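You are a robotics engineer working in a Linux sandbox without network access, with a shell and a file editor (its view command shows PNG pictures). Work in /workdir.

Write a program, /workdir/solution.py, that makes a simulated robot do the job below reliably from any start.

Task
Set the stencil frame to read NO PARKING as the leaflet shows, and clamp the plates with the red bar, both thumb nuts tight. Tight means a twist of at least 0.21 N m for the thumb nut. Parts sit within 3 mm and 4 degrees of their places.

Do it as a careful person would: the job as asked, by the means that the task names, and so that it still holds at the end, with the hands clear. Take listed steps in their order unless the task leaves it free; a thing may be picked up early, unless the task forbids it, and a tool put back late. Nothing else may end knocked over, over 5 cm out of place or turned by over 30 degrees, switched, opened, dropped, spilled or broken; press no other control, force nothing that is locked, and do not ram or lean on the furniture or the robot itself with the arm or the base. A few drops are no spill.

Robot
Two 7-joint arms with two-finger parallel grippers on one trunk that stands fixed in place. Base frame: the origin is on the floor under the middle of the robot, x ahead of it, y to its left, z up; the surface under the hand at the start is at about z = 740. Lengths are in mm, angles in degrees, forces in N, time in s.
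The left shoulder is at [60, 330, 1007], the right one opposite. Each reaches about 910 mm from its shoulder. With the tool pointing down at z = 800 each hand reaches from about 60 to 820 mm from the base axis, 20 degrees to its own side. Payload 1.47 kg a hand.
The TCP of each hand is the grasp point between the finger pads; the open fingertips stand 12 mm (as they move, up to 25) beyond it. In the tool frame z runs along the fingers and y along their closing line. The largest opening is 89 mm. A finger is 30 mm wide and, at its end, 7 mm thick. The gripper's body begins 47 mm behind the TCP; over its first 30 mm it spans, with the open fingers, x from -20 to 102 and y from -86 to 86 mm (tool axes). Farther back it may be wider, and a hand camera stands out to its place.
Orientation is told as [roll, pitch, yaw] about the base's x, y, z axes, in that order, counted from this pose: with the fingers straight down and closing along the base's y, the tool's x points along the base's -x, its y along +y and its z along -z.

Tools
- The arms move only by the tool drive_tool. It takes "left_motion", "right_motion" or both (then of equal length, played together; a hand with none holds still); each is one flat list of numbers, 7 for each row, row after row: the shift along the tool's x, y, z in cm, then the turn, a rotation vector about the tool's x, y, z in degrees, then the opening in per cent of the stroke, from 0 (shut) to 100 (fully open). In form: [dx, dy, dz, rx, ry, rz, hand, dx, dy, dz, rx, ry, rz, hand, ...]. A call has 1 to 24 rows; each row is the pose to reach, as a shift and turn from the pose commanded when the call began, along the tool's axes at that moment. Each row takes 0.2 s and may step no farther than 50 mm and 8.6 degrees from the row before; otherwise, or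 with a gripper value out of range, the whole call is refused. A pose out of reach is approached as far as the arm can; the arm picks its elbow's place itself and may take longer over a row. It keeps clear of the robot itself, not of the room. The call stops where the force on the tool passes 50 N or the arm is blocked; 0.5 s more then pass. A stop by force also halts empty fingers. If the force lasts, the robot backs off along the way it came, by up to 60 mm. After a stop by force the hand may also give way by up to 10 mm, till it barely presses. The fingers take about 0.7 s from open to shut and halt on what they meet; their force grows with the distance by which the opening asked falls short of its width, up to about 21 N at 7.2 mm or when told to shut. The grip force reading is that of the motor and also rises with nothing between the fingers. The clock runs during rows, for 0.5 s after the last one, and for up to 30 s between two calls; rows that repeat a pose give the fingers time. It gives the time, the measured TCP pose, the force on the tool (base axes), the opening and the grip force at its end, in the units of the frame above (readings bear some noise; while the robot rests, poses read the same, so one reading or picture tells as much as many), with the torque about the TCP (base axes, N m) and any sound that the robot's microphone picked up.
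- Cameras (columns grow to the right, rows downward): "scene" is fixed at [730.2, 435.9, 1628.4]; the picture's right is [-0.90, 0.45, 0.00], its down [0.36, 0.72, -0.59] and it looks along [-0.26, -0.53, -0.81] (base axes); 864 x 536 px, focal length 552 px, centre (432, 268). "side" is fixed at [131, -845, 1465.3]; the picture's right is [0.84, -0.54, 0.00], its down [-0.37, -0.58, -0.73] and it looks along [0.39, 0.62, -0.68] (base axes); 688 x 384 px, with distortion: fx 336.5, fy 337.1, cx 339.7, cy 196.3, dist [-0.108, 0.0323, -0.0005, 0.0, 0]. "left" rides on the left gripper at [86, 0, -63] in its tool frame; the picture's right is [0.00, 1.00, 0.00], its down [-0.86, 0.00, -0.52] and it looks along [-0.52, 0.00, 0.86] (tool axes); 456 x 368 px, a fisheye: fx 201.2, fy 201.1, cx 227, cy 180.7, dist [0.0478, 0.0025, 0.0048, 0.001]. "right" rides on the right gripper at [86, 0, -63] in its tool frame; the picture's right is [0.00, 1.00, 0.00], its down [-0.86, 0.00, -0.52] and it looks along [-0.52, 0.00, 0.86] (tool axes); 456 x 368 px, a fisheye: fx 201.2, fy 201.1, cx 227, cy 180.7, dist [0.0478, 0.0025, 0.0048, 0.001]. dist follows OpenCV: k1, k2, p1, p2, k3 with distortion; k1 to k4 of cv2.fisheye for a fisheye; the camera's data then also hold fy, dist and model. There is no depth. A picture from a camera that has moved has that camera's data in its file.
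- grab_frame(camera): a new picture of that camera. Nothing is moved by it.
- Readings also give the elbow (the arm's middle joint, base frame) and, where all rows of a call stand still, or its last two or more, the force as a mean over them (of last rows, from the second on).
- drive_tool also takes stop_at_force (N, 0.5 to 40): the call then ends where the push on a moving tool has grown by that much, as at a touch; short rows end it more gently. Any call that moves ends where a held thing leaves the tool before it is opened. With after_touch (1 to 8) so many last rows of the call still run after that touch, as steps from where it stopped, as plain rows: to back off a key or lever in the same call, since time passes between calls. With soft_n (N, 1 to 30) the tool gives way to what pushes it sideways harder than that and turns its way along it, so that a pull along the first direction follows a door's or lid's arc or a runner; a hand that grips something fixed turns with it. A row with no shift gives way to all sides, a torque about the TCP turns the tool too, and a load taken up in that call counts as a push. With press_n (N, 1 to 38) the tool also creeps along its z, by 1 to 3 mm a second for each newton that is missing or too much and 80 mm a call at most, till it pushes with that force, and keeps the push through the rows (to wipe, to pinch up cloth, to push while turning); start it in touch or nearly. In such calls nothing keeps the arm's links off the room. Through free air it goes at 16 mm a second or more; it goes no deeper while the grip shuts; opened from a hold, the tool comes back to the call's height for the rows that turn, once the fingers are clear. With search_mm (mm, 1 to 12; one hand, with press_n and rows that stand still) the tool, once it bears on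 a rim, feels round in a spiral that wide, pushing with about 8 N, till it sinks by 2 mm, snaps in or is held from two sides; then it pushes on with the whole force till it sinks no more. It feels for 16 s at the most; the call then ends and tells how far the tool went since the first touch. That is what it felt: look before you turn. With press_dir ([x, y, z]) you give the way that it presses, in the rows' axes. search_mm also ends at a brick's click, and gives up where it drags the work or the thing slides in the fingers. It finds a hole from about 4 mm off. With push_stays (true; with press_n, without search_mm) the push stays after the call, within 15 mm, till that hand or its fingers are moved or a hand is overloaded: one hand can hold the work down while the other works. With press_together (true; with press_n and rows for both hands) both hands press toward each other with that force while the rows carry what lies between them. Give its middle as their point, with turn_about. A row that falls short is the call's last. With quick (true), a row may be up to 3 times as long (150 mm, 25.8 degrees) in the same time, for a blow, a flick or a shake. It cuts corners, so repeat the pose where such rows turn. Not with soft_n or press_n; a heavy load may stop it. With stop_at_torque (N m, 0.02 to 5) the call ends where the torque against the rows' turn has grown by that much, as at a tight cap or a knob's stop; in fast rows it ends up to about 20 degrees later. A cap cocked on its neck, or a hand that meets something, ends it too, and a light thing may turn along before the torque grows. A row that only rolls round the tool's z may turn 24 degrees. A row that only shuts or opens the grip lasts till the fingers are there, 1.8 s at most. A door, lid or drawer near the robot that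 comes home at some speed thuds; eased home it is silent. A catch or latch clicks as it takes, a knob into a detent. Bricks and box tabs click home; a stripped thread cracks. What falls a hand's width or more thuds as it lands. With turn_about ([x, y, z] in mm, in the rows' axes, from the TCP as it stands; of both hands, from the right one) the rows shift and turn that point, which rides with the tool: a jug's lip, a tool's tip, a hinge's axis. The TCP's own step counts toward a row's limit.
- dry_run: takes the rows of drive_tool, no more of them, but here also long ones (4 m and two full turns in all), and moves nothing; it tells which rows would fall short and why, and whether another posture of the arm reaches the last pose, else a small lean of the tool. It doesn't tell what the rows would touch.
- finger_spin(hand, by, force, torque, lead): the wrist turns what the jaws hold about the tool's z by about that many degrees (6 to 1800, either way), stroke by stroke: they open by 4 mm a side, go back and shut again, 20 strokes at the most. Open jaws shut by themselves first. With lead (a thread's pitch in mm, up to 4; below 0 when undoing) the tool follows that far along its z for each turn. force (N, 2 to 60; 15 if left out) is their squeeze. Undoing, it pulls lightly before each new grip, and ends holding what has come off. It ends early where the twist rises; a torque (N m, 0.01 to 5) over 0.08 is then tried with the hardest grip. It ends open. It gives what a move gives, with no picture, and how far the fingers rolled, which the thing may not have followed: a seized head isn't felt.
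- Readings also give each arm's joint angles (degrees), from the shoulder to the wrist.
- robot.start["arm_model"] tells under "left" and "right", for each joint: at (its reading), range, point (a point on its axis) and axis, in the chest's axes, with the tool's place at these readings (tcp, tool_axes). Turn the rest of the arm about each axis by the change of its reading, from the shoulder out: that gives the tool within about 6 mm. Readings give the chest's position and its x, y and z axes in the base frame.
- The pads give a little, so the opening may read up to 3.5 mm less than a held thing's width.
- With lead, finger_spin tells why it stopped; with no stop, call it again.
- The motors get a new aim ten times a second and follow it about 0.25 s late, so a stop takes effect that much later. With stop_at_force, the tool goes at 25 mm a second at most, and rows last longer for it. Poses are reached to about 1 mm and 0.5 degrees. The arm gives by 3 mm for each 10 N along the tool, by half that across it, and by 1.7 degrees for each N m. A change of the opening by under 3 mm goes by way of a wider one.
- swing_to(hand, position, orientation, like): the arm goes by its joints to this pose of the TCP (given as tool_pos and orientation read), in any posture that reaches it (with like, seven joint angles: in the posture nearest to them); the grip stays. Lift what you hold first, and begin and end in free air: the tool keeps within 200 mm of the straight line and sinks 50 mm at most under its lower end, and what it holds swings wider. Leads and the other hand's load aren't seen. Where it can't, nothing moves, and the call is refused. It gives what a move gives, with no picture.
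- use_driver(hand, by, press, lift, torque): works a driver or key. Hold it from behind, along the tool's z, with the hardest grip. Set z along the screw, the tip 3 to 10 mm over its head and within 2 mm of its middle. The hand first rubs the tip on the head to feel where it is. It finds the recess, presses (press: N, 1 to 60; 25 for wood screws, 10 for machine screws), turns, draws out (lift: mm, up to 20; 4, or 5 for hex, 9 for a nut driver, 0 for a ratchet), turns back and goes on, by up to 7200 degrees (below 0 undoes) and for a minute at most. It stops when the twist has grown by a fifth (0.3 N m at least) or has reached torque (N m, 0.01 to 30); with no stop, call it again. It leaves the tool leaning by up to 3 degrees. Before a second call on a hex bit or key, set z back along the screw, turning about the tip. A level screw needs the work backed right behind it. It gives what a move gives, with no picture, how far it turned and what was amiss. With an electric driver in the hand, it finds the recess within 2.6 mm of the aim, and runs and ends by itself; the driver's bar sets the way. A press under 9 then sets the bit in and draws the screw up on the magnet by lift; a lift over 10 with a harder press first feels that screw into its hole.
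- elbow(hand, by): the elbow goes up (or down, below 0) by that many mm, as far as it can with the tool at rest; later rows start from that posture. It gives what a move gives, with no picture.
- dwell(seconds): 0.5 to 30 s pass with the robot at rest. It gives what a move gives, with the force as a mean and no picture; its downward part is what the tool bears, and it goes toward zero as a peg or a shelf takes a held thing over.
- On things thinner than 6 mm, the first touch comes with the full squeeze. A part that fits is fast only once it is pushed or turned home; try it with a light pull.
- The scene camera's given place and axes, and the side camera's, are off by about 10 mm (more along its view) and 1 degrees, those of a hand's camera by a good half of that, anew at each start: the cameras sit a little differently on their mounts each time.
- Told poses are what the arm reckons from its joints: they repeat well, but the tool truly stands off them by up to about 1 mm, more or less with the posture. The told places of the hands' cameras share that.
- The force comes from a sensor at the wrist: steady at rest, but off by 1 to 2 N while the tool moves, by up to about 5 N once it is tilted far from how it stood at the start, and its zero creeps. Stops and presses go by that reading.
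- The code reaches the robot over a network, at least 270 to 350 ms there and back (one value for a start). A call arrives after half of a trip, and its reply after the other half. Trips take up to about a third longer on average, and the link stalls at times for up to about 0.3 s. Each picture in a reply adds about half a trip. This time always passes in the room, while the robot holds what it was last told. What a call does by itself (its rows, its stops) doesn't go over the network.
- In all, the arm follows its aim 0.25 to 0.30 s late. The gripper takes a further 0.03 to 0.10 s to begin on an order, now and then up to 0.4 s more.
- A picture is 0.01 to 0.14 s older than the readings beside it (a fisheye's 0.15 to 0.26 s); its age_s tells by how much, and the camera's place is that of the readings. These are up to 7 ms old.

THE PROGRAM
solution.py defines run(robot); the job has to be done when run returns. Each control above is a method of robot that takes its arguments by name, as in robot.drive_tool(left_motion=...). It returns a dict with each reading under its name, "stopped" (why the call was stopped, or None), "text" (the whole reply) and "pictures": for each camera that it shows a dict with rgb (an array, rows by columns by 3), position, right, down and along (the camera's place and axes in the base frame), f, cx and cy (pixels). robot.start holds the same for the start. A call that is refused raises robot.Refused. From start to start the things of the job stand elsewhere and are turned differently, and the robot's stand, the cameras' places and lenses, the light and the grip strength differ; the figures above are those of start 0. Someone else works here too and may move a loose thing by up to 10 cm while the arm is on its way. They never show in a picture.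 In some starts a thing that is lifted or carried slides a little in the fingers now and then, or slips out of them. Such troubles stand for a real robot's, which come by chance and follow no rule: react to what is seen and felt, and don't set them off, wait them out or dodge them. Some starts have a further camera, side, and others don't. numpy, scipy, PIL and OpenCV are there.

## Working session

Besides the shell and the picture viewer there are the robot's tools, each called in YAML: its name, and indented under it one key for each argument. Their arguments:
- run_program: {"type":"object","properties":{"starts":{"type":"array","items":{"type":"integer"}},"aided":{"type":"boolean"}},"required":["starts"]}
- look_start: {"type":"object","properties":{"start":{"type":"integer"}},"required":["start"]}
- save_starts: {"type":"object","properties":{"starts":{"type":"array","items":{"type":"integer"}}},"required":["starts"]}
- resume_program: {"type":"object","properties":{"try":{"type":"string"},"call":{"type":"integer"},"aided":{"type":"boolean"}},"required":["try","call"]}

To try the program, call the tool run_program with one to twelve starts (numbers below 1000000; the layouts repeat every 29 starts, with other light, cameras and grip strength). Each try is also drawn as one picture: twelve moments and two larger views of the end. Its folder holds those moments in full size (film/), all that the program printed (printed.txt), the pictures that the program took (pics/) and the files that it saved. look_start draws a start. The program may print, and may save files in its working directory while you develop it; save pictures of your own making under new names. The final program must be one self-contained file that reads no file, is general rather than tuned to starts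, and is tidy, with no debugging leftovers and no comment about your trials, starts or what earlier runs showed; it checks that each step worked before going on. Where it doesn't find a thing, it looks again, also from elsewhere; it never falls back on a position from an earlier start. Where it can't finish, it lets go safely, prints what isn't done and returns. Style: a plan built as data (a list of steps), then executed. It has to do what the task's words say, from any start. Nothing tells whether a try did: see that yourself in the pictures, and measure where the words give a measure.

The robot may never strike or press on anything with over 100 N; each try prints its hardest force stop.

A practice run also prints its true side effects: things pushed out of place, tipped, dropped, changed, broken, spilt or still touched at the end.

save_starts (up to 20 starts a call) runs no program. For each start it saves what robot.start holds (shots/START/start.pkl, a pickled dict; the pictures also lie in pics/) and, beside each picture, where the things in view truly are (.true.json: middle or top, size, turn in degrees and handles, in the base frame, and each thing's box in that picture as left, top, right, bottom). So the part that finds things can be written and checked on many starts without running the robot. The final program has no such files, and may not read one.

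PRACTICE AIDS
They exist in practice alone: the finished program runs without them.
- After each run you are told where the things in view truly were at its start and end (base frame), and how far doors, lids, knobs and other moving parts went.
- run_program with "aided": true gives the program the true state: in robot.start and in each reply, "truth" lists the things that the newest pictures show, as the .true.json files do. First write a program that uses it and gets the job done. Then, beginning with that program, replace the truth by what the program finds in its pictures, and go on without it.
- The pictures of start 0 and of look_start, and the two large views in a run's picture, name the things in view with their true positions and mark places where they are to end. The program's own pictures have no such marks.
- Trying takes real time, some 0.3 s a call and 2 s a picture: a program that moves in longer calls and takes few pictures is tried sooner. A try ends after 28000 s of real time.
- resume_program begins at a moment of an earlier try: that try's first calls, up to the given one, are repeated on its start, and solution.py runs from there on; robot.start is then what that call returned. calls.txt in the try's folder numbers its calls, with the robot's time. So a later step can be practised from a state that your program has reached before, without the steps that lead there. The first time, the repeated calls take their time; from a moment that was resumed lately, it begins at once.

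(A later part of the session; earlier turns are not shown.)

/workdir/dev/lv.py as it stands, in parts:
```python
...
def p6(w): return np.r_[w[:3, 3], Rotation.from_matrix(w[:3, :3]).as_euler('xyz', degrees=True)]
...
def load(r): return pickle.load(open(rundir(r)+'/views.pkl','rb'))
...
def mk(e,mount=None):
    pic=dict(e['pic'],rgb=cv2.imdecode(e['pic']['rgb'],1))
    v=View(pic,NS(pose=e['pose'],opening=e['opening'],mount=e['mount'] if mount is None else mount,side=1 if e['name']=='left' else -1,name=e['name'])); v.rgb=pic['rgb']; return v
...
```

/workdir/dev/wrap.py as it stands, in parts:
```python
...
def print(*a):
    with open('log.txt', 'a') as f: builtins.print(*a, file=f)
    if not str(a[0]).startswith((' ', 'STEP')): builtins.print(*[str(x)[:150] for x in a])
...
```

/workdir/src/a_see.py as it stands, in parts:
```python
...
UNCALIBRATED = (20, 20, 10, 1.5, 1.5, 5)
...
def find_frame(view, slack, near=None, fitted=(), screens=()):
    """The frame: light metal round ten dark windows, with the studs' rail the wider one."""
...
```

run_program:
  starts: [581,583,584,586,587,588,591,592,593,595,596,597]

```text
start 581: the program ran to its end; ended at 898 s after 298 calls; force stops 0; side effects: none; picture: runs/020_start581/film.png
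truly, at the start (base frame, mm): stencil frame middle [523.0, -93.0, 758.0], turned -91.0 degrees; letter n plate middle [710.0, 159.0, 750.0], turned -59.0 degrees; letter o plate middle [655.0, -238.0, 750.0], turned -76.0 degrees; blank plate middle [663.0, 45.0, 750.0], turned -100.0 degrees; letter p plate middle [514.0, 268.0, 750.0], turned -91.0 degrees; letter a plate middle [708.0, -356.0, 750.0], turned -99.0 degrees; letter r plate middle [692.0, 289.0, 750.0], turned 98.0 degrees; letter k plate middle [644.0, -44.0, 750.0], turned -85.0 degrees; letter i plate middle [417.0, -446.0, 750.0], turned -77.0 degrees; letter n plate middle [643.0, -516.0, 750.0], turned 134.0 degrees; letter g plate middle [668.0, -137.0, 750.0], turned -13.0 degrees; clamp bar middle [413.0, -13.0, 748.0], turned -95.0 degrees; thumb nut middle [328.0, -72.0, 749.0], turned -119.0 degrees; thumb nut middle [436.0, -530.0, 749.0], turned -41.0 degrees
truly, at the end (base frame, mm): stencil frame middle [520.0, -93.0, 758.0], turned -91.0 degrees; letter n plate middle [524.0, 136.0, 755.0], turned -91.0 degrees; letter o plate middle [523.0, 85.0, 755.0], turned -91.0 degrees; blank plate middle [522.0, 34.0, 755.0], turned -91.0 degrees; letter p plate middle [521.0, -16.0, 755.0], turned -91.0 degrees; letter a plate middle [520.0, -67.0, 755.0], turned -91.0 degrees; letter r plate middle [520.0, -119.0, 755.0], turned -91.0 degrees; letter k plate middle [518.0, -170.0, 755.0], turned -91.0 degrees; letter i plate middle [517.0, -221.0, 755.0], turned -91.0 degrees; letter n plate middle [517.0, -271.0, 755.0], turned -91.0 degrees; letter g plate middle [516.0, -323.0, 755.0], turned -91.0 degrees; clamp bar middle [486.0, -92.0, 755.0], turned -91.0 degrees; thumb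 nut middle [490.0, 178.0, 772.0], turned -173.0 degrees; thumb nut middle [481.0, -363.0, 772.0], turned -87.0 degrees
set plate 1, 'N': the part does not lie where it was seen
set plate 5, 'A': the move was stopped: stopped in row 1 (right hand): the held thing left the tool; the commanded pose is now the measured one
ALL DONE calls 298 t=897.5 real=2745

start 583: the program ran to its end; ended at 876 s after 282 calls; force stops 0; side effects: none; picture: runs/020_start583/film.png
truly, at the start (base frame, mm): stencil frame middle [456.0, -68.0, 758.0], turned -91.0 degrees; letter n plate middle [728.0, 154.0, 750.0], turned -15.0 degrees; letter o plate middle [628.0, -27.0, 750.0], turned -127.0 degrees; blank plate middle [287.0, 64.0, 750.0], turned 3.0 degrees; letter p plate middle [368.0, 413.0, 750.0], turned -140.0 degrees; letter a plate middle [609.0, -263.0, 750.0], turned -98.0 degrees; letter r plate middle [527.0, 320.0, 750.0], turned 164.0 degrees; letter k plate middle [600.0, 111.0, 750.0], turned 18.0 degrees; letter i plate middle [522.0, -421.0, 750.0], turned -85.0 degrees; letter n plate middle [643.0, -381.0, 750.0], turned -89.0 degrees; letter g plate middle [608.0, -134.0, 750.0], turned 123.0 degrees; clamp bar middle [353.0, 4.0, 748.0], turned -88.0 degrees; thumb nut middle [301.0, 245.0, 749.0], turned -147.0 degrees; thumb nut middle [303.0, -446.0, 749.0], turned -46.0 degrees; leaflet middle [823.0, -149.0, 873.0], turned -89.0 degrees
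truly, at the end (base frame, mm): stencil frame middle [455.0, -68.0, 758.0], turned -91.0 degrees; letter n plate middle [462.0, 162.0, 755.0], turned -92.0 degrees; letter o plate middle [459.0, 111.0, 755.0], turned -91.0 degrees; blank plate middle [459.0, 59.0, 755.0], turned -91.0 degrees; letter p plate middle [458.0, 9.0, 755.0], turned -91.0 degrees; letter a plate middle [456.0, -43.0, 755.0], turned -91.0 degrees; letter r plate middle [455.0, -94.0, 755.0], turned -92.0 degrees; letter k plate middle [454.0, -144.0, 755.0], turned -91.0 degrees; letter i plate middle [452.0, -196.0, 755.0], turned -92.0 degrees; letter n plate middle [451.0, -247.0, 755.0], turned -92.0 degrees; letter g plate middle [450.0, -297.0, 755.0], turned -91.0 degrees; clamp bar middle [422.0, -67.0, 755.0], turned -92.0 degrees; thumb nut middle [428.0, 204.0, 772.0], turned 125.0 degrees; thumb nut middle [415.0, -338.0, 772.0], turned -97.0 degrees
set plate 6, 'R': the part does not lie where it was seen
ALL DONE calls 282 t=875.6 real=2556

start 584: the program ran to its end; ended at 1926 s after 530 calls; force stops 0; side effects: none; picture: runs/020_start584/film.png
truly, at the start (base frame, mm): stencil frame middle [516.0, -124.0, 758.0], turned -88.0 degrees; letter n plate middle [520.0, 331.0, 750.0], turned -108.0 degrees; letter o plate middle [661.0, -313.0, 750.0], turned -93.0 degrees; blank plate middle [654.0, -28.0, 750.0], turned -59.0 degrees; letter p plate middle [663.0, 228.0, 750.0], turned -114.0 degrees; letter a plate middle [686.0, -439.0, 750.0], turned -92.0 degrees; letter r plate middle [692.0, 85.0, 750.0], turned -54.0 degrees; letter k plate middle [655.0, -123.0, 750.0], turned -81.0 degrees; letter i plate middle [385.0, -485.0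, 750.0], turned 119.0 degrees; letter n plate middle [631.0, -562.0, 750.0], turned -42.0 degrees; letter g plate middle [643.0, -202.0, 750.0], turned -89.0 degrees; clamp bar middle [421.0, -73.0, 748.0], turned -90.0 degrees; thumb nut middle [350.0, 3.0, 749.0], turned -17.0 degrees; thumb nut middle [539.0, -605.0, 749.0], turned 150.0 degrees
truly, at the end (base frame, mm): stencil frame middle [516.0, -124.0, 758.0], turned -88.0 degrees; letter n plate middle [509.0, 105.0, 755.0], turned -88.0 degrees; letter o plate middle [510.0, 55.0, 755.0], turned -89.0 degrees; blank plate middle [512.0, 3.0, 755.0], turned -89.0 degrees; letter p plate middle [514.0, -48.0, 755.0], turned -88.0 degrees; letter a plate middle [515.0, -98.0, 755.0], turned -89.0 degrees; letter r plate middle [517.0, -149.0, 755.0], turned -88.0 degrees; letter k plate middle [518.0, -200.0, 755.0], turned -88.0 degrees; letter i plate middle [385.0, -485.0, 750.0], turned 119.0 degrees; letter n plate middle [631.0, -562.0, 750.0], turned -42.0 degrees; letter g plate middle [643.0, -202.0, 750.0], turned -89.0 degrees; clamp bar middle [421.0, -73.0, 748.0], turned -90.0 degrees; thumb nut middle [350.0, 3.0, 749.0], turned -17.0 degrees; thumb nut middle [539.0, -605.0, 749.0], turned 150.0 degrees
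find the frame and the parts: the frame is nowhere to be seen
set plate 5, 'A': the part is nowhere to be seen
set plate 5, 'A': the part is nowhere to be seen
set plate 8, 'I': the part is nowhere to be seen
set plate 8, 'I': the part is nowhere to be seen
set plate 8, 'I': the part is nowhere to be seen
set plate 8, 'I': the part is nowhere to be seen
set plate 8, 'I': the part is nowhere to be seen
set plate 8, 'I': the part is nowhere to be seen
set plate 8, 'I': the part is nowhere to be seen
set plate 8, 'I': the part is nowhere to be seen
GAVE UP

start 586: the program ran to its end; ended at 902 s after 292 calls; force stops 0; side effects: none; picture: runs/020_start586/film.png
truly, at the start (base frame, mm): stencil frame middle [514.0, 36.0, 758.0], turned -90.0 degrees; letter n plate middle [635.0, 270.0, 750.0], turned -108.0 degrees; letter o plate middle [655.0, -93.0, 750.0], turned -81.0 degrees; blank plate middle [685.0, 186.0, 750.0], turned -84.0 degrees; letter p plate middle [564.0, 438.0, 750.0], turned -165.0 degrees; letter a plate middle [679.0, -178.0, 750.0], turned -86.0 degrees; letter r plate middle [796.0, 326.0, 750.0], turned -24.0 degrees; letter k plate middle [655.0, 109.0, 750.0], turned -98.0 degrees; letter i plate middle [404.0, -375.0, 750.0], turned -37.0 degrees; letter n plate middle [728.0, -302.0, 750.0], turned 77.0 degrees; letter g plate middle [680.0, 26.0, 750.0], turned 84.0 degrees; clamp bar middle [383.0, 75.0, 748.0], turned -97.0 degrees; thumb nut middle [649.0, 441.0, 749.0], turned -85.0 degrees; thumb nut middle [606.0, -289.0, 749.0], turned 118.0 degrees
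truly, at the end (base frame, mm): stencil frame middle [511.0, 35.0, 758.0], turned -89.0 degrees; letter n plate middle [507.0, 265.0, 755.0], turned -89.0 degrees; letter o plate middle [508.0, 214.0, 755.0], turned -89.0 degrees; blank plate middle [509.0, 162.0, 755.0], turned -89.0 degrees; letter p plate middle [510.0, 112.0, 755.0], turned -89.0 degrees; letter a plate middle [510.0, 61.0, 755.0], turned -89.0 degrees; letter r plate middle [512.0, 9.0, 755.0], turned -89.0 degrees; letter k plate middle [513.0, -42.0, 755.0], turned -89.0 degrees; letter i plate middle [514.0, -92.0, 755.0], turned -89.0 degrees; letter n plate middle [515.0, -143.0, 755.0], turned -89.0 degrees; letter g plate middle [516.0, -194.0, 755.0], turned -89.0 degrees; clamp bar middle [478.0, 35.0, 755.0], turned -89.0 degrees; thumb nut middle [472.0, 306.0, 772.0], turned -159.0 degrees; thumb nut middle [483.0, -236.0, 772.0], turned -106.0 degrees
ALL DONE calls 292 t=902.2 real=2701

start 587: the program ran to its end; ended at 852 s after 275 calls; force stops 0; side effects: none; picture: runs/020_start587/film.png
truly, at the start (base frame, mm): stencil frame middle [408.0, -100.0, 758.0], turned -90.0 degrees; letter n plate middle [570.0, 114.0, 750.0], turned -90.0 degrees; letter o plate middle [530.0, -270.0, 750.0], turned 92.0 degrees; blank plate middle [564.0, 47.0, 750.0], turned -84.0 degrees; letter p plate middle [373.0, 304.0, 750.0], turned -60.0 degrees; letter a plate middle [588.0, -350.0, 750.0], turned 111.0 degrees; letter r plate middle [558.0, 291.0, 750.0], turned 17.0 degrees; letter k plate middle [540.0, -44.0, 750.0], turned 61.0 degrees; letter i plate middle [340.0, -552.0, 750.0], turned -97.0 degrees; letter n plate middle [525.0,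 -458.0, 750.0], turned -145.0 degrees; letter g plate middle [562.0, -147.0, 750.0], turned -122.0 degrees; clamp bar middle [272.0, -129.0, 748.0], turned 82.0 degrees; thumb nut middle [617.0, 185.0, 749.0], turned -112.0 degrees; thumb nut middle [294.0, -470.0, 749.0], turned 112.0 degrees; leaflet middle [777.0, -216.0, 873.0], turned -92.0 degrees; line paint can middle [888.0, 420.0, 855.0], turned -70.0 degrees
truly, at the end (base frame, mm): stencil frame middle [407.0, -100.0, 758.0], turned -90.0 degrees; letter n plate middle [408.0, 129.0, 755.0], turned -90.0 degrees; letter o plate middle [408.0, 79.0, 755.0], turned -90.0 degrees; blank plate middle [408.0, 27.0, 755.0], turned -90.0 degrees; letter p plate middle [407.0, -24.0, 755.0], turned -90.0 degrees; letter a plate middle [407.0, -74.0, 755.0], turned -90.0 degrees; letter r plate middle [407.0, -126.0, 755.0], turned -90.0 degrees; letter k plate middle [407.0, -176.0, 755.0], turned -90.0 degrees; letter i plate middle [407.0, -228.0, 755.0], turned -90.0 degrees; letter n plate middle [407.0, -279.0, 755.0], turned -90.0 degrees; letter g plate middle [407.0, -329.0, 755.0], turned -90.0 degrees; clamp bar middle [373.0, -99.0, 755.0], turned 90.0 degrees; thumb nut middle [374.0, 171.0, 772.0], turned 91.0 degrees; thumb nut middle [372.0, -371.0, 772.0], turned 41.0 degrees
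ALL DONE calls 275 t=851.4 real=2684

start 588: the program ran to its end; ended at 888 s after 287 calls; force stops 0; side effects: none; picture: runs/020_start588/film.png
truly, at the start (base frame, mm): stencil frame middle [491.0, 16.0, 758.0], turned -89.0 degrees; letter n plate middle [539.0, 458.0, 750.0], turned -29.0 degrees; letter o plate middle [654.0, -144.0, 750.0], turned 97.0 degrees; blank plate middle [668.0, 209.0, 750.0], turned -116.0 degrees; letter p plate middle [511.0, 353.0, 750.0], turned -89.0 degrees; letter a plate middle [722.0, -339.0, 750.0], turned -145.0 degrees; letter r plate middle [655.0, 315.0, 750.0], turned 37.0 degrees; letter k plate middle [617.0, 63.0, 750.0], turned -93.0 degrees; letter i plate middle [485.0, -398.0, 750.0], turned 12.0 degrees; letter n plate middle [629.0, -354.0, 750.0], turned -172.0 degrees; letter g plate middle [633.0, -39.0, 750.0], turned 112.0 degrees; clamp bar middle [329.0, 117.0, 748.0], turned 90.0 degrees; thumb nut middle [384.0, 75.0, 749.0], turned 128.0 degrees; thumb nut middle [650.0, -213.0, 749.0], turned 12.0 degrees
truly, at the end (base frame, mm): stencil frame middle [489.0, 15.0, 758.0], turned -89.0 degrees; letter n plate middle [486.0, 244.0, 755.0], turned -89.0 degrees; letter o plate middle [486.0, 193.0, 755.0], turned -89.0 degrees; blank plate middle [487.0, 142.0, 755.0], turned -89.0 degrees; letter p plate middle [488.0, 92.0, 755.0], turned -89.0 degrees; letter a plate middle [488.0, 40.0, 755.0], turned -89.0 degrees; letter r plate middle [490.0, -11.0, 755.0], turned -89.0 degrees; letter k plate middle [490.0, -62.0, 755.0], turned -89.0 degrees; letter i plate middle [491.0, -112.0, 755.0], turned -89.0 degrees; letter n plate middle [492.0, -163.0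, 755.0], turned -89.0 degrees; letter g plate middle [492.0, -214.0, 755.0], turned -89.0 degrees; clamp bar middle [456.0, 15.0, 755.0], turned 91.0 degrees; thumb nut middle [451.0, 285.0, 772.0], turned 116.0 degrees; thumb nut middle [458.0, -257.0, 772.0], turned -64.0 degrees
set plate 2, 'O': the fingers closed on nothing
set plate 2, 'O': the part does not lie where it was seen
set plate 4, 'P': the move was stopped: stopped in row 1 (left hand): the held thing left the tool; the commanded pose is now the measured one
ALL DONE calls 287 t=887.8 real=2789

start 591: the program ran to its end; ended at 1020 s after 310 calls; force stops 0; side effects: none; picture: runs/020_start591/film.png
truly, at the start (base frame, mm): stencil frame middle [512.0, 73.0, 758.0], turned -88.0 degrees; letter n plate middle [666.0, 292.0, 750.0], turned -111.0 degrees; letter o plate middle [652.0, -144.0, 750.0], turned -36.0 degrees; blank plate middle [666.0, 194.0, 750.0], turned -65.0 degrees; letter p plate middle [557.0, 480.0, 750.0], turned 41.0 degrees; letter a plate middle [546.0, -318.0, 750.0], turned 125.0 degrees; letter r plate middle [680.0, 429.0, 750.0], turned -30.0 degrees; letter k plate middle [673.0, 109.0, 750.0], turned -98.0 degrees; letter i plate middle [739.0, -315.0, 750.0], turned -58.0 degrees; letter n plate middle [526.0, -433.0, 750.0], turned 115.0 degrees; letter g plate middle [656.0, 11.0, 750.0], turned -112.0 degrees; clamp bar middle [394.0, 128.0, 748.0], turned -92.0 degrees; thumb nut middle [505.0, 398.0, 749.0], turned -95.0 degrees; thumb nut middle [389.0, -230.0, 749.0], turned 7.0 degrees
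truly, at the end (base frame, mm): stencil frame middle [512.0, 72.0, 758.0], turned -88.0 degrees; letter n plate middle [505.0, 301.0, 755.0], turned -88.0 degrees; letter o plate middle [506.0, 251.0, 755.0], turned -88.0 degrees; blank plate middle [508.0, 200.0, 755.0], turned -88.0 degrees; letter p plate middle [510.0, 149.0, 755.0], turned -88.0 degrees; letter a plate middle [511.0, 98.0, 755.0], turned -88.0 degrees; letter r plate middle [513.0, 47.0, 755.0], turned -88.0 degrees; letter k plate middle [515.0, -4.0, 755.0], turned -88.0 degrees; letter i plate middle [516.0, -54.0, 755.0], turned -88.0 degrees; letter n plate middle [518.0, -106.0, 755.0], turned -88.0 degrees; letter g plate middle [520.0, -156.0, 755.0], turned -88.0 degrees; clamp bar middle [479.0, 71.0, 755.0], turned -88.0 degrees; thumb nut middle [469.0, 342.0, 772.0], turned 130.0 degrees; thumb nut middle [487.0, -200.0, 772.0], turned 125.0 degrees
set plate 1, 'N': the part does not lie where it was seen
set plate 5, 'A': the move was stopped: stopped in row 12 (right hand): the held thing left the tool; the commanded pose is now the measured one
set plate 5, 'A': the part does not lie where it was seen
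ALL DONE calls 310 t=1019.6 real=3027

start 592: the program ran to its end; ended at 876 s after 280 calls; force stops 0; side effects: none; picture: runs/020_start592/film.png
truly, at the start (base frame, mm): stencil frame middle [398.0, -43.0, 758.0], turned -92.0 degrees; letter n plate middle [542.0, 241.0, 750.0], turned -99.0 degrees; letter o plate middle [690.0, -362.0, 750.0], turned -20.0 degrees; blank plate middle [589.0, 136.0, 750.0], turned -88.0 degrees; letter p plate middle [334.0, 354.0, 750.0], turned -163.0 degrees; letter a plate middle [564.0, -184.0, 750.0], turned -67.0 degrees; letter r plate middle [659.0, 330.0, 750.0], turned 41.0 degrees; letter k plate middle [530.0, 35.0, 750.0], turned -85.0 degrees; letter i plate middle [565.0, -376.0, 750.0], turned 86.0 degrees; letter n plate middle [539.0, -291.0, 750.0], turned -86.0 degrees; letter g plate middle [571.0, -54.0, 750.0], turned 52.0 degrees; clamp bar middle [282.0, -32.0, 748.0], turned 88.0 degrees; thumb nut middle [629.0, 242.0, 749.0], turned -58.0 degrees; thumb nut middle [303.0, -469.0, 749.0], turned 174.0 degrees; leaflet middle [792.0, -21.0, 873.0], turned -80.0 degrees
truly, at the end (base frame, mm): stencil frame middle [397.0, -44.0, 758.0], turned -92.0 degrees; letter n plate middle [405.0, 186.0, 755.0], turned -92.0 degrees; letter o plate middle [403.0, 135.0, 755.0], turned -92.0 degrees; blank plate middle [402.0, 84.0, 755.0], turned -92.0 degrees; letter p plate middle [400.0, 33.0, 755.0], turned -92.0 degrees; letter a plate middle [398.0, -18.0, 755.0], turned -92.0 degrees; letter r plate middle [397.0, -69.0, 755.0], turned -92.0 degrees; letter k plate middle [395.0, -120.0, 755.0], turned -92.0 degrees; letter i plate middle [393.0, -171.0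, 755.0], turned -92.0 degrees; letter n plate middle [392.0, -222.0, 755.0], turned -92.0 degrees; letter g plate middle [389.0, -273.0, 755.0], turned -92.0 degrees; clamp bar middle [363.0, -42.0, 755.0], turned 88.0 degrees; thumb nut middle [372.0, 228.0, 772.0], turned 152.0 degrees; thumb nut middle [354.0, -313.0, 772.0], turned 124.0 degrees
set plate 1, 'N': the part does not lie where it was seen
ALL DONE calls 280 t=875.8 real=2673

start 593: the program ran to its end; ended at 837 s after 270 calls; force stops 0; side effects: none; picture: runs/020_start593/film.png
truly, at the start (base frame, mm): stencil frame middle [413.0, 34.0, 758.0], turned -90.0 degrees; letter n plate middle [570.0, 426.0, 750.0], turned 111.0 degrees; letter o plate middle [543.0, -132.0, 750.0], turned -90.0 degrees; blank plate middle [542.0, 184.0, 750.0], turned -100.0 degrees; letter p plate middle [365.0, 414.0, 750.0], turned 161.0 degrees; letter a plate middle [578.0, -212.0, 750.0], turned -92.0 degrees; letter r plate middle [605.0, 272.0, 750.0], turned 78.0 degrees; letter k plate middle [557.0, 95.0, 750.0], turned -113.0 degrees; letter i plate middle [427.0, -425.0, 750.0], turned -33.0 degrees; letter n plate middle [670.0, -299.0, 750.0], turned 65.0 degrees; letter g plate middle [520.0, -42.0, 750.0], turned 18.0 degrees; clamp bar middle [257.0, -148.0, 748.0], turned -91.0 degrees; thumb nut middle [303.0, 294.0, 749.0], turned 67.0 degrees; thumb nut middle [347.0, -419.0, 749.0], turned 87.0 degrees; leaflet middle [793.0, 8.0, 873.0], turned -94.0 degrees
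truly, at the end (base frame, mm): stencil frame middle [411.0, 33.0, 758.0], turned -90.0 degrees; letter n plate middle [412.0, 263.0, 755.0], turned -90.0 degrees; letter o plate middle [412.0, 212.0, 755.0], turned -91.0 degrees; blank plate middle [412.0, 161.0, 755.0], turned -90.0 degrees; letter p plate middle [411.0, 110.0, 755.0], turned -90.0 degrees; letter a plate middle [411.0, 59.0, 755.0], turned -90.0 degrees; letter r plate middle [411.0, 7.0, 755.0], turned -90.0 degrees; letter k plate middle [411.0, -43.0, 755.0], turned -90.0 degrees; letter i plate middle [410.0, -94.0, 755.0], turned -91.0 degrees; letter n plate middle [410.0, -145.0, 755.0], turned -90.0 degrees; letter g plate middle [409.0, -196.0, 755.0], turned -91.0 degrees; clamp bar middle [377.0, 34.0, 755.0], turned -90.0 degrees; thumb nut middle [378.0, 305.0, 772.0], turned 24.0 degrees; thumb nut middle [375.0, -237.0, 772.0], turned 155.0 degrees
ALL DONE calls 270 t=837.1 real=2475

start 595: the program ran to its end; ended at 853 s after 273 calls; force stops 0; side effects: none; picture: runs/020_start595/film.png
truly, at the start (base frame, mm): stencil frame middle [558.0, -50.0, 758.0], turned -90.0 degrees; letter n plate middle [571.0, 408.0, 750.0], turned -9.0 degrees; letter o plate middle [717.0, -187.0, 750.0], turned -95.0 degrees; blank plate middle [676.0, 111.0, 750.0], turned -76.0 degrees; letter p plate middle [714.0, 385.0, 750.0], turned -146.0 degrees; letter a plate middle [706.0, -282.0, 750.0], turned -24.0 degrees; letter r plate middle [679.0, 217.0, 750.0], turned 19.0 degrees; letter k plate middle [700.0, 7.0, 750.0], turned -69.0 degrees; letter i plate middle [492.0, -440.0, 750.0], turned -114.0 degrees; letter n plate middle [822.0, -384.0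, 750.0], turned -30.0 degrees; letter g plate middle [709.0, -96.0, 750.0], turned 53.0 degrees; clamp bar middle [413.0, -14.0, 748.0], turned -85.0 degrees; thumb nut middle [529.0, 323.0, 749.0], turned 97.0 degrees; thumb nut middle [492.0, -534.0, 749.0], turned -45.0 degrees
truly, at the end (base frame, mm): stencil frame middle [557.0, -51.0, 758.0], turned -90.0 degrees; letter n plate middle [557.0, 179.0, 755.0], turned -90.0 degrees; letter o plate middle [557.0, 128.0, 755.0], turned -90.0 degrees; blank plate middle [557.0, 77.0, 755.0], turned -90.0 degrees; letter p plate middle [558.0, 26.0, 755.0], turned -90.0 degrees; letter a plate middle [557.0, -25.0, 755.0], turned -90.0 degrees; letter r plate middle [558.0, -77.0, 755.0], turned -90.0 degrees; letter k plate middle [558.0, -127.0, 755.0], turned -90.0 degrees; letter i plate middle [558.0, -178.0, 755.0], turned -90.0 degrees; letter n plate middle [558.0, -229.0, 755.0], turned -90.0 degrees; letter g plate middle [558.0, -280.0, 755.0], turned -90.0 degrees; clamp bar middle [524.0, -51.0, 755.0], turned -90.0 degrees; thumb nut middle [523.0, 220.0, 772.0], turned 31.0 degrees; thumb nut middle [524.0, -322.0, 772.0], turned -90.0 degrees
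ALL DONE calls 273 t=852.7 real=2482

start 596: the program ran to its end; ended at 881 s after 276 calls; force stops 0; side effects: none; picture: runs/020_start596/film.png
truly, at the start (base frame, mm): stencil frame middle [542.0, -30.0, 758.0], turned -91.0 degrees; letter n plate middle [756.0, 167.0, 750.0], turned -160.0 degrees; letter o plate middle [660.0, -236.0, 750.0], turned -37.0 degrees; blank plate middle [658.0, 135.0, 750.0], turned 15.0 degrees; letter p plate middle [482.0, 406.0, 750.0], turned -102.0 degrees; letter a plate middle [765.0, -374.0, 750.0], turned 53.0 degrees; letter r plate middle [638.0, 317.0, 750.0], turned 72.0 degrees; letter k plate middle [729.0, -12.0, 750.0], turned 125.0 degrees; letter i plate middle [560.0, -386.0, 750.0], turned 116.0 degrees; letter n plate middle [637.0, -508.0, 750.0], turned -81.0 degrees; letter g plate middle [663.0, -144.0, 750.0], turned -86.0 degrees; clamp bar middle [415.0, -18.0, 748.0], turned -88.0 degrees; thumb nut middle [427.0, 322.0, 749.0], turned -170.0 degrees; thumb nut middle [499.0, -515.0, 749.0], turned -114.0 degrees; leaflet middle [922.0, -47.0, 873.0], turned -88.0 degrees
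truly, at the end (base frame, mm): stencil frame middle [540.0, -30.0, 758.0], turned -91.0 degrees; letter n plate middle [545.0, 199.0, 755.0], turned -91.0 degrees; letter o plate middle [543.0, 149.0, 755.0], turned -91.0 degrees; blank plate middle [543.0, 97.0, 755.0], turned -91.0 degrees; letter p plate middle [542.0, 46.0, 755.0], turned -91.0 degrees; letter a plate middle [540.0, -5.0, 755.0], turned -91.0 degrees; letter r plate middle [540.0, -56.0, 755.0], turned -91.0 degrees; letter k plate middle [538.0, -106.0, 755.0], turned -91.0 degrees; letter i plate middle [537.0, -158.0, 755.0], turned -91.0 degrees; letter n plate middle [536.0, -209.0, 755.0], turned -91.0 degrees; letter g plate middle [535.0, -260.0, 755.0], turned -91.0 degrees; clamp bar middle [507.0, -30.0, 755.0], turned -91.0 degrees; thumb nut middle [511.0, 241.0, 772.0], turned -4.0 degrees; thumb nut middle [500.0, -301.0, 772.0], turned -163.0 degrees
set plate 1, 'N': the part does not lie where it was seen
ALL DONE calls 276 t=880.8 real=2630

start 597: the program ran to its end; ended at 948 s after 313 calls; force stops 0; side effects: none; picture: runs/020_start597/film.png
truly, at the start (base frame, mm): stencil frame middle [539.0, -145.0, 758.0], turned -94.0 degrees; letter n plate middle [791.0, 225.0, 750.0], turned -57.0 degrees; letter o plate middle [695.0, -264.0, 750.0], turned -110.0 degrees; blank plate middle [738.0, 37.0, 750.0], turned 0.0 degrees; letter p plate middle [545.0, 256.0, 750.0], turned 144.0 degrees; letter a plate middle [693.0, -366.0, 750.0], turned 116.0 degrees; letter r plate middle [710.0, 341.0, 750.0], turned -114.0 degrees; letter k plate middle [693.0, -48.0, 750.0], turned -90.0 degrees; letter i plate middle [531.0, -579.0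, 750.0], turned -171.0 degrees; letter n plate middle [770.0, -467.0, 750.0], turned 87.0 degrees; letter g plate middle [704.0, -127.0, 750.0], turned 106.0 degrees; clamp bar middle [428.0, -35.0, 748.0], turned -90.0 degrees; thumb nut middle [657.0, 122.0, 749.0], turned 43.0 degrees; thumb nut middle [450.0, -558.0, 749.0], turned -61.0 degrees
truly, at the end (base frame, mm): stencil frame middle [538.0, -145.0, 758.0], turned -94.0 degrees; letter n plate middle [554.0, 85.0, 755.0], turned -94.0 degrees; letter o plate middle [550.0, 33.0, 755.0], turned -94.0 degrees; blank plate middle [547.0, -18.0, 755.0], turned -94.0 degrees; letter p plate middle [543.0, -68.0, 755.0], turned -94.0 degrees; letter a plate middle [540.0, -119.0, 755.0], turned -94.0 degrees; letter r plate middle [536.0, -170.0, 755.0], turned -94.0 degrees; letter k plate middle [533.0, -221.0, 755.0], turned -94.0 degrees; letter i plate middle [530.0, -272.0, 755.0], turned -94.0 degrees; letter n plate middle [526.0, -322.0, 755.0], turned -94.0 degrees; letter g plate middle [523.0, -374.0, 755.0], turned -94.0 degrees; clamp bar middle [504.0, -143.0, 755.0], turned -94.0 degrees; thumb nut middle [522.0, 128.0, 772.0], turned -39.0 degrees; thumb nut middle [486.0, -413.0, 772.0], turned -106.0 degrees
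set plate 4, 'P': the move was stopped: stopped in row 11 (left hand): the held thing left the tool; the commanded pose is now the measured one
set plate 4, 'P': the part does not lie where it was seen
set plate 5, 'A': the move was stopped: stopped in row 11 (right hand): the held thing left the tool; the commanded pose is now the measured one
set plate 5, 'A': the part does not lie where it was seen
ALL DONE calls 313 t=947.4 real=2711
```

```bash
cd /workdir/dev; grep -E "calibrate|mounts|frame \[|parts|view [0-9]+ .* (locate|survey)" ../runs/020_start584/log.txt | cut -c1-260; python3 - <<'EOF'
from lv import *
L=load('020_start584'); idx=[i for i,e in enumerate(L) if e['who']=='survey']
ims=[mk(L[i]).rgb[...,::-1] for i in [0,1]+idx[4:]]
cv2.imwrite('/workdir/v/a.png',cv2.resize(np.vstack([np.hstack(ims[:3]),np.hstack(ims[3:])]),None,fx=1.4,fy=1.4,interpolation=cv2.INTER_CUBIC))
EOF
```

```text
STEP 1 find the frame and the parts after call 0 t=0.0 real=0
  c3 view 0 left locate_frame
  c4 view 1 right locate_frame
  c7 view 2 left locate_frame
  c8 view 3 right locate_frame
  c11 view 4 left locate_frame
  c12 view 5 right locate_frame
find the frame and the parts: the frame is nowhere to be seen
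  c15 view 6 left locate_frame
  c16 view 7 right locate_frame
  c19 view 8 left survey
  c21 view 9 left survey
  c23 view 10 left survey
  c25 view 11 left survey
   calibrate left 0.90 at[ 515.06 -124.44  740.      0.      0.    -88.26] near[ 505.07 -123.59  740.      0.      0.    -88.41]
  c28 view 12 right survey
  c30 view 13 right survey
  c32 view 14 right survey
  c34 view 15 right survey
   calibrate right 0.89 at[ 515.36 -123.06  740.      0.      0.    -88.15] near[ 515.06 -124.44  740.      0.      0.    -88.26]
 mounts [-6.5   7.25  1.01 -0.04 -0.07 -0.39] [ 5.96  4.57  6.97  0.02  0.08 -0.12]
 frame [ 515.21 -123.75  740.      0.      0.    -88.21] leaflet [ 784.11 -150.48  743.79   61.27   -0.49  -95.11]
 parts [('N', 520, 331, -108), ('P', 663, 228, -114), ('R', 691, 83, -54), (' ', 654, -26, -59), ('K', 655, -121, -81), ('nut', 350, 2, 0), ('nut', 540, -606, 0), ('bar', 420, -73, 90)]
```

View /workdir/v/a.png

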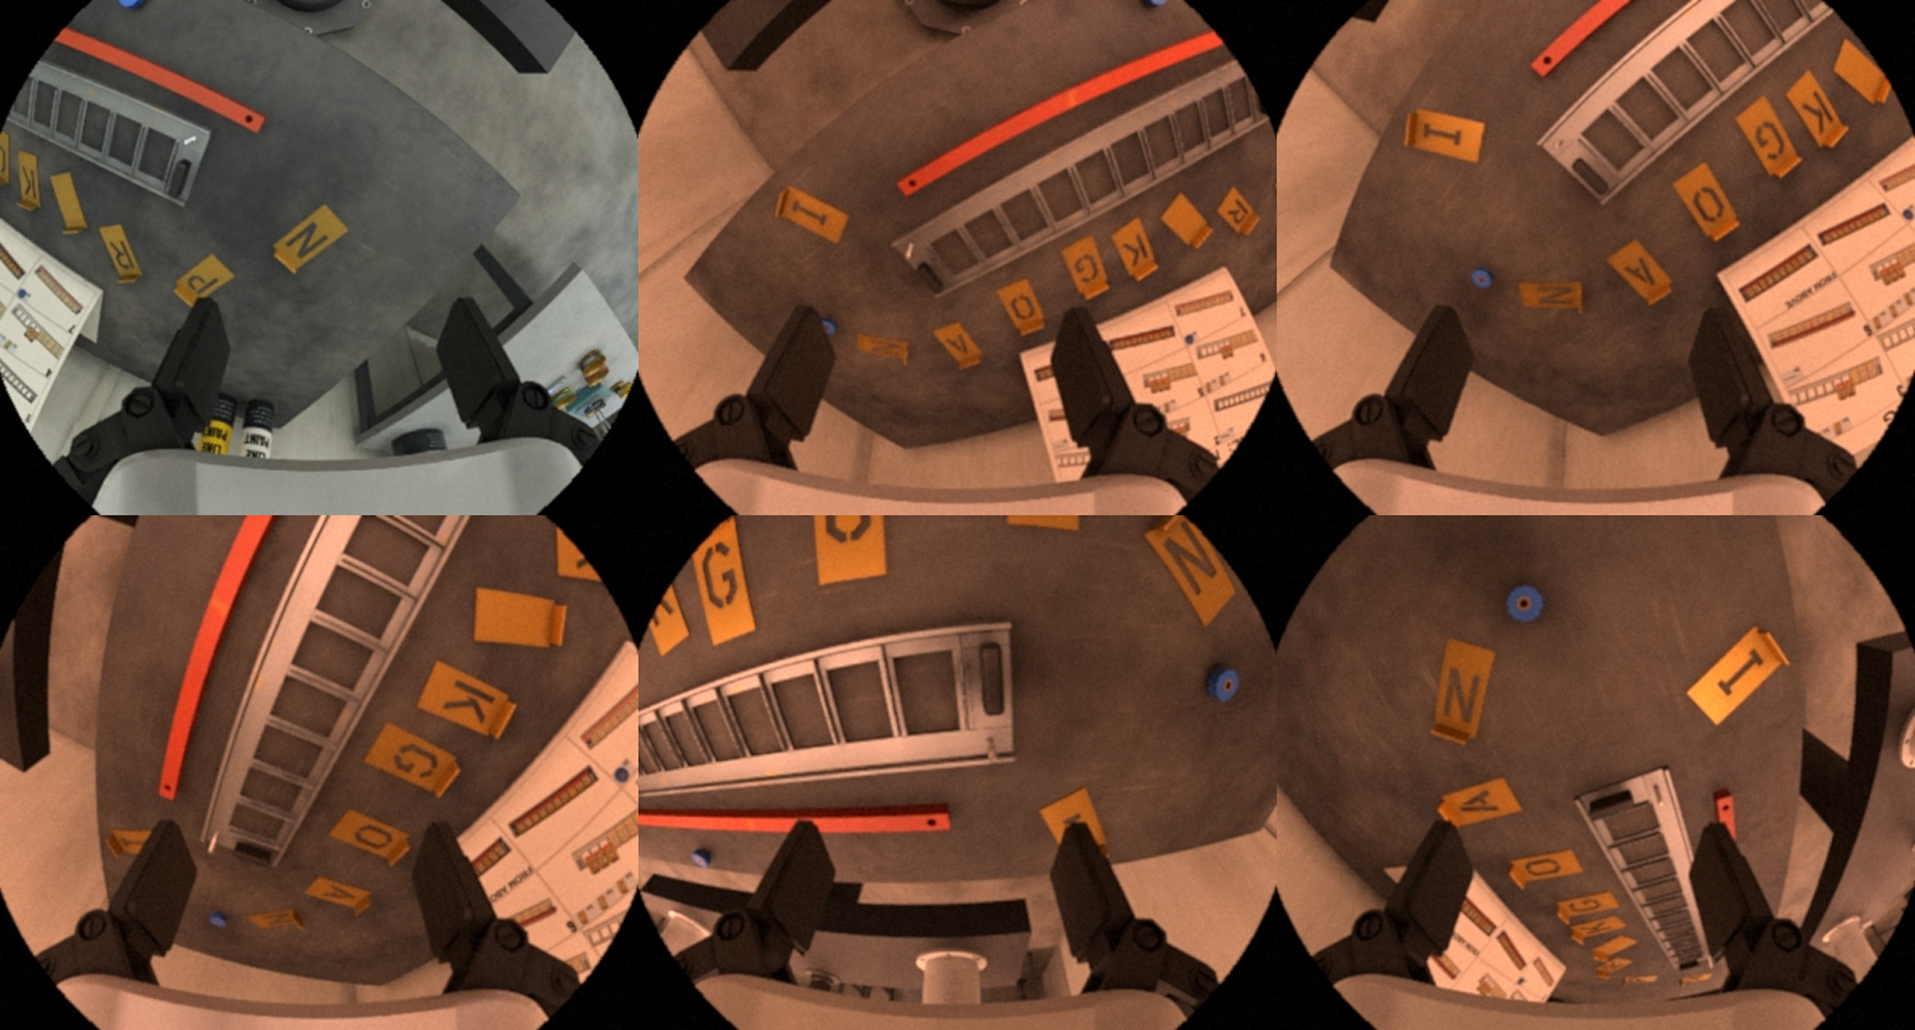

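```bash
cd /workdir/dev; ls ../shots | tr '\n' ' '; python3 - <<'EOF'
from lv import *
L=load('020_start584')
for i in range(8):
    f=find_frame(mk(L[i]),UNCALIBRATED); print(i,L[i]['name'],round(f.support,2),p6(f.pose))
EOF
```

```text
0 1 10 1000 11 111 12 13 14 140 15 16 17 18 19 2 20 2001 21 22 23 24 25 26 27 28 29 3 30 3002 31 32 34 39 4 40003 41 44 5 500004 53 57 6 63 68 7 8 82 9 0 left 0.9 [ 504.   -122.47  734.54    0.87    0.34  -88.4 ]
1 right 0.84 [505.34 -74.17 743.07   1.22   0.01 -88.47]
2 left 0.92 [ 504.74 -129.36  734.78    0.61    0.58  -88.43]
3 right 0.84 [505.33 -16.12 742.79   1.75  -0.39 -88.6 ]
4 left 0.09 [540.64 691.39 733.89  -0.69  -1.86 -24.23]
5 right 0.9 [ 509.13 -117.65  742.52    0.76   -0.51  -88.64]
6 left 0.9 [ 504.03 -122.11  734.37    0.69    0.42  -88.39]
7 right 0.84 [ 506.11 -125.06  744.39    0.89    0.05  -88.42]
```

save_starts:
  starts: [7000,7001,7002,7003,7004,7005,7006,7007,7008,7009,7010,7011,7012,7013,7014,7015,7016,7017,7018,7019]

```text
shots/7000: start.pkl, pics/000_scene.true.json, pics/000_right.true.json, pics/000_left.true.json, pics/000_side.true.json
shots/7001: start.pkl, pics/000_scene.true.json, pics/000_right.true.json, pics/000_left.true.json, pics/000_side.true.json
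shots/7002: start.pkl, pics/000_scene.true.json, pics/000_right.true.json, pics/000_left.true.json, pics/000_side.true.json
shots/7003: start.pkl, pics/000_scene.true.json, pics/000_right.true.json, pics/000_left.true.json, pics/000_side.true.json
shots/7004: start.pkl, pics/000_scene.true.json, pics/000_right.true.json, pics/000_left.true.json, pics/000_side.true.json
shots/7005: start.pkl, pics/000_scene.true.json, pics/000_right.true.json, pics/000_left.true.json, pics/000_side.true.json
shots/7006: start.pkl, pics/000_scene.true.json, pics/000_right.true.json, pics/000_left.true.json, pics/000_side.true.json
shots/7007: start.pkl, pics/000_scene.true.json, pics/000_right.true.json, pics/000_left.true.json, pics/000_side.true.json
shots/7008: start.pkl, pics/000_scene.true.json, pics/000_right.true.json, pics/000_left.true.json, pics/000_side.true.json
shots/7009: start.pkl, pics/000_scene.true.json, pics/000_right.true.json, pics/000_left.true.json, pics/000_side.true.json
shots/7010: start.pkl, pics/000_scene.true.json, pics/000_right.true.json, pics/000_left.true.json, pics/000_side.true.json
shots/7011: start.pkl, pics/000_scene.true.json, pics/000_right.true.json, pics/000_left.true.json, pics/000_side.true.json
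shots/7012: start.pkl, pics/000_scene.true.json, pics/000_right.true.json, pics/000_left.true.json, pics/000_side.true.json
shots/7013: start.pkl, pics/000_scene.true.json, pics/000_right.true.json, pics/000_left.true.json, pics/000_side.true.json
shots/7014: start.pkl, pics/000_scene.true.json, pics/000_right.true.json, pics/000_left.true.json, pics/000_side.true.json
shots/7015: start.pkl, pics/000_scene.true.json, pics/000_right.true.json, pics/000_left.true.json, pics/000_side.true.json
shots/7016: start.pkl, pics/000_scene.true.json, pics/000_right.true.json, pics/000_left.true.json, pics/000_side.true.json
shots/7017: start.pkl, pics/000_scene.true.json, pics/000_right.true.json, pics/000_left.true.json, pics/000_side.true.json
shots/7018: start.pkl, pics/000_scene.true.json, pics/000_right.true.json, pics/000_left.true.json, pics/000_side.true.json
shots/7019: start.pkl, pics/000_scene.true.json, pics/000_right.true.json, pics/000_left.true.json, pics/000_side.true.json
```

save_starts:
  starts: [7020,7021,7022,7023,7024,7025,7026,7027,7028,7029,7030,7031,7032,7033,7034,7035,7036,7037,7038,7039]

```text
shots/7020: start.pkl, pics/000_scene.true.json, pics/000_right.true.json, pics/000_left.true.json, pics/000_side.true.json
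shots/7021: start.pkl, pics/000_scene.true.json, pics/000_right.true.json, pics/000_left.true.json, pics/000_side.true.json
shots/7022: start.pkl, pics/000_scene.true.json, pics/000_right.true.json, pics/000_left.true.json, pics/000_side.true.json
shots/7023: start.pkl, pics/000_scene.true.json, pics/000_right.true.json, pics/000_left.true.json, pics/000_side.true.json
shots/7024: start.pkl, pics/000_scene.true.json, pics/000_right.true.json, pics/000_left.true.json, pics/000_side.true.json
shots/7025: start.pkl, pics/000_scene.true.json, pics/000_right.true.json, pics/000_left.true.json, pics/000_side.true.json
shots/7026: start.pkl, pics/000_scene.true.json, pics/000_right.true.json, pics/000_left.true.json, pics/000_side.true.json
shots/7027: start.pkl, pics/000_scene.true.json, pics/000_right.true.json, pics/000_left.true.json, pics/000_side.true.json
shots/7028: start.pkl, pics/000_scene.true.json, pics/000_right.true.json, pics/000_left.true.json, pics/000_side.true.json
shots/7029: start.pkl, pics/000_scene.true.json, pics/000_right.true.json, pics/000_left.true.json, pics/000_side.true.json
shots/7030: start.pkl, pics/000_scene.true.json, pics/000_right.true.json, pics/000_left.true.json, pics/000_side.true.json
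shots/7031: start.pkl, pics/000_scene.true.json, pics/000_right.true.json, pics/000_left.true.json, pics/000_side.true.json
shots/7032: start.pkl, pics/000_scene.true.json, pics/000_right.true.json, pics/000_left.true.json, pics/000_side.true.json
shots/7033: start.pkl, pics/000_scene.true.json, pics/000_right.true.json, pics/000_left.true.json, pics/000_side.true.json
shots/7034: start.pkl, pics/000_scene.true.json, pics/000_right.true.json, pics/000_left.true.json, pics/000_side.true.json
shots/7035: start.pkl, pics/000_scene.true.json, pics/000_right.true.json, pics/000_left.true.json, pics/000_side.true.json
shots/7036: start.pkl, pics/000_scene.true.json, pics/000_right.true.json, pics/000_left.true.json, pics/000_side.true.json
shots/7037: start.pkl, pics/000_scene.true.json, pics/000_right.true.json, pics/000_left.true.json, pics/000_side.true.json
shots/7038: start.pkl, pics/000_scene.true.json, pics/000_right.true.json, pics/000_left.true.json, pics/000_side.true.json
shots/7039: start.pkl, pics/000_scene.true.json, pics/000_right.true.json, pics/000_left.true.json, pics/000_side.true.json
```

save_starts:
  starts: [7040,7041,7042,7043,7044,7045,7046,7047,7048,7049,7050,7051,7052,7053,7054,7055,7056,7057,7058,7059]

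```text
shots/7040: start.pkl, pics/000_scene.true.json, pics/000_right.true.json, pics/000_left.true.json, pics/000_side.true.json
shots/7041: start.pkl, pics/000_scene.true.json, pics/000_right.true.json, pics/000_left.true.json, pics/000_side.true.json
shots/7042: start.pkl, pics/000_scene.true.json, pics/000_right.true.json, pics/000_left.true.json, pics/000_side.true.json
shots/7043: start.pkl, pics/000_scene.true.json, pics/000_right.true.json, pics/000_left.true.json, pics/000_side.true.json
shots/7044: start.pkl, pics/000_scene.true.json, pics/000_right.true.json, pics/000_left.true.json, pics/000_side.true.json
shots/7045: start.pkl, pics/000_scene.true.json, pics/000_right.true.json, pics/000_left.true.json, pics/000_side.true.json
shots/7046: start.pkl, pics/000_scene.true.json, pics/000_right.true.json, pics/000_left.true.json, pics/000_side.true.json
shots/7047: start.pkl, pics/000_scene.true.json, pics/000_right.true.json, pics/000_left.true.json, pics/000_side.true.json
shots/7048: start.pkl, pics/000_scene.true.json, pics/000_right.true.json, pics/000_left.true.json, pics/000_side.true.json
shots/7049: start.pkl, pics/000_scene.true.json, pics/000_right.true.json, pics/000_left.true.json, pics/000_side.true.json
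shots/7050: start.pkl, pics/000_scene.true.json, pics/000_right.true.json, pics/000_left.true.json, pics/000_side.true.json
shots/7051: start.pkl, pics/000_scene.true.json, pics/000_right.true.json, pics/000_left.true.json, pics/000_side.true.json
shots/7052: start.pkl, pics/000_scene.true.json, pics/000_right.true.json, pics/000_left.true.json, pics/000_side.true.json
shots/7053: start.pkl, pics/000_scene.true.json, pics/000_right.true.json, pics/000_left.true.json, pics/000_side.true.json
shots/7054: start.pkl, pics/000_scene.true.json, pics/000_right.true.json, pics/000_left.true.json, pics/000_side.true.json
shots/7055: start.pkl, pics/000_scene.true.json, pics/000_right.true.json, pics/000_left.true.json, pics/000_side.true.json
shots/7056: start.pkl, pics/000_scene.true.json, pics/000_right.true.json, pics/000_left.true.json, pics/000_side.true.json
shots/7057: start.pkl, pics/000_scene.true.json, pics/000_right.true.json, pics/000_left.true.json, pics/000_side.true.json
shots/7058: start.pkl, pics/000_scene.true.json, pics/000_right.true.json, pics/000_left.true.json, pics/000_side.true.json
shots/7059: start.pkl, pics/000_scene.true.json, pics/000_right.true.json, pics/000_left.true.json, pics/000_side.true.json
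```

save_starts:
  starts: [7060,7061,7062,7063,7064,7065,7066,7067,7068,7069,7070,7071,7072,7073,7074,7075,7076,7077,7078,7079]

```text
shots/7060: start.pkl, pics/000_scene.true.json, pics/000_right.true.json, pics/000_left.true.json, pics/000_side.true.json
shots/7061: start.pkl, pics/000_scene.true.json, pics/000_right.true.json, pics/000_left.true.json, pics/000_side.true.json
shots/7062: start.pkl, pics/000_scene.true.json, pics/000_right.true.json, pics/000_left.true.json, pics/000_side.true.json
shots/7063: start.pkl, pics/000_scene.true.json, pics/000_right.true.json, pics/000_left.true.json, pics/000_side.true.json
shots/7064: start.pkl, pics/000_scene.true.json, pics/000_right.true.json, pics/000_left.true.json, pics/000_side.true.json
shots/7065: start.pkl, pics/000_scene.true.json, pics/000_right.true.json, pics/000_left.true.json, pics/000_side.true.json
shots/7066: start.pkl, pics/000_scene.true.json, pics/000_right.true.json, pics/000_left.true.json, pics/000_side.true.json
shots/7067: start.pkl, pics/000_scene.true.json, pics/000_right.true.json, pics/000_left.true.json, pics/000_side.true.json
shots/7068: start.pkl, pics/000_scene.true.json, pics/000_right.true.json, pics/000_left.true.json, pics/000_side.true.json
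shots/7069: start.pkl, pics/000_scene.true.json, pics/000_right.true.json, pics/000_left.true.json, pics/000_side.true.json
shots/7070: start.pkl, pics/000_scene.true.json, pics/000_right.true.json, pics/000_left.true.json, pics/000_side.true.json
shots/7071: start.pkl, pics/000_scene.true.json, pics/000_right.true.json, pics/000_left.true.json, pics/000_side.true.json
shots/7072: start.pkl, pics/000_scene.true.json, pics/000_right.true.json, pics/000_left.true.json, pics/000_side.true.json
shots/7073: start.pkl, pics/000_scene.true.json, pics/000_right.true.json, pics/000_left.true.json, pics/000_side.true.json
shots/7074: start.pkl, pics/000_scene.true.json, pics/000_right.true.json, pics/000_left.true.json, pics/000_side.true.json
shots/7075: start.pkl, pics/000_scene.true.json, pics/000_right.true.json, pics/000_left.true.json, pics/000_side.true.json
shots/7076: start.pkl, pics/000_scene.true.json, pics/000_right.true.json, pics/000_left.true.json, pics/000_side.true.json
shots/7077: start.pkl, pics/000_scene.true.json, pics/000_right.true.json, pics/000_left.true.json, pics/000_side.true.json
shots/7078: start.pkl, pics/000_scene.true.json, pics/000_right.true.json, pics/000_left.true.json, pics/000_side.true.json
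shots/7079: start.pkl, pics/000_scene.true.json, pics/000_right.true.json, pics/000_left.true.json, pics/000_side.true.json
```

save_starts:
  starts: [7080,7081,7082,7083,7084,7085,7086,7087,7088,7089,7090,7091,7092,7093,7094,7095,7096,7097,7098,7099]

```text
shots/7080: start.pkl, pics/000_scene.true.json, pics/000_right.true.json, pics/000_left.true.json, pics/000_side.true.json
shots/7081: start.pkl, pics/000_scene.true.json, pics/000_right.true.json, pics/000_left.true.json, pics/000_side.true.json
shots/7082: start.pkl, pics/000_scene.true.json, pics/000_right.true.json, pics/000_left.true.json, pics/000_side.true.json
shots/7083: start.pkl, pics/000_scene.true.json, pics/000_right.true.json, pics/000_left.true.json, pics/000_side.true.json
shots/7084: start.pkl, pics/000_scene.true.json, pics/000_right.true.json, pics/000_left.true.json, pics/000_side.true.json
shots/7085: start.pkl, pics/000_scene.true.json, pics/000_right.true.json, pics/000_left.true.json, pics/000_side.true.json
shots/7086: start.pkl, pics/000_scene.true.json, pics/000_right.true.json, pics/000_left.true.json, pics/000_side.true.json
shots/7087: start.pkl, pics/000_scene.true.json, pics/000_right.true.json, pics/000_left.true.json, pics/000_side.true.json
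shots/7088: start.pkl, pics/000_scene.true.json, pics/000_right.true.json, pics/000_left.true.json, pics/000_side.true.json
shots/7089: start.pkl, pics/000_scene.true.json, pics/000_right.true.json, pics/000_left.true.json, pics/000_side.true.json
shots/7090: start.pkl, pics/000_scene.true.json, pics/000_right.true.json, pics/000_left.true.json, pics/000_side.true.json
shots/7091: start.pkl, pics/000_scene.true.json, pics/000_right.true.json, pics/000_left.true.json, pics/000_side.true.json
shots/7092: start.pkl, pics/000_scene.true.json, pics/000_right.true.json, pics/000_left.true.json, pics/000_side.true.json
shots/7093: start.pkl, pics/000_scene.true.json, pics/000_right.true.json, pics/000_left.true.json, pics/000_side.true.json
shots/7094: start.pkl, pics/000_scene.true.json, pics/000_right.true.json, pics/000_left.true.json, pics/000_side.true.json
shots/7095: start.pkl, pics/000_scene.true.json, pics/000_right.true.json, pics/000_left.true.json, pics/000_side.true.json
shots/7096: start.pkl, pics/000_scene.true.json, pics/000_right.true.json, pics/000_left.true.json, pics/000_side.true.json
shots/7097: start.pkl, pics/000_scene.true.json, pics/000_right.true.json, pics/000_left.true.json, pics/000_side.true.json
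shots/7098: start.pkl, pics/000_scene.true.json, pics/000_right.true.json, pics/000_left.true.json, pics/000_side.true.json
shots/7099: start.pkl, pics/000_scene.true.json, pics/000_right.true.json, pics/000_left.true.json, pics/000_side.true.json
```

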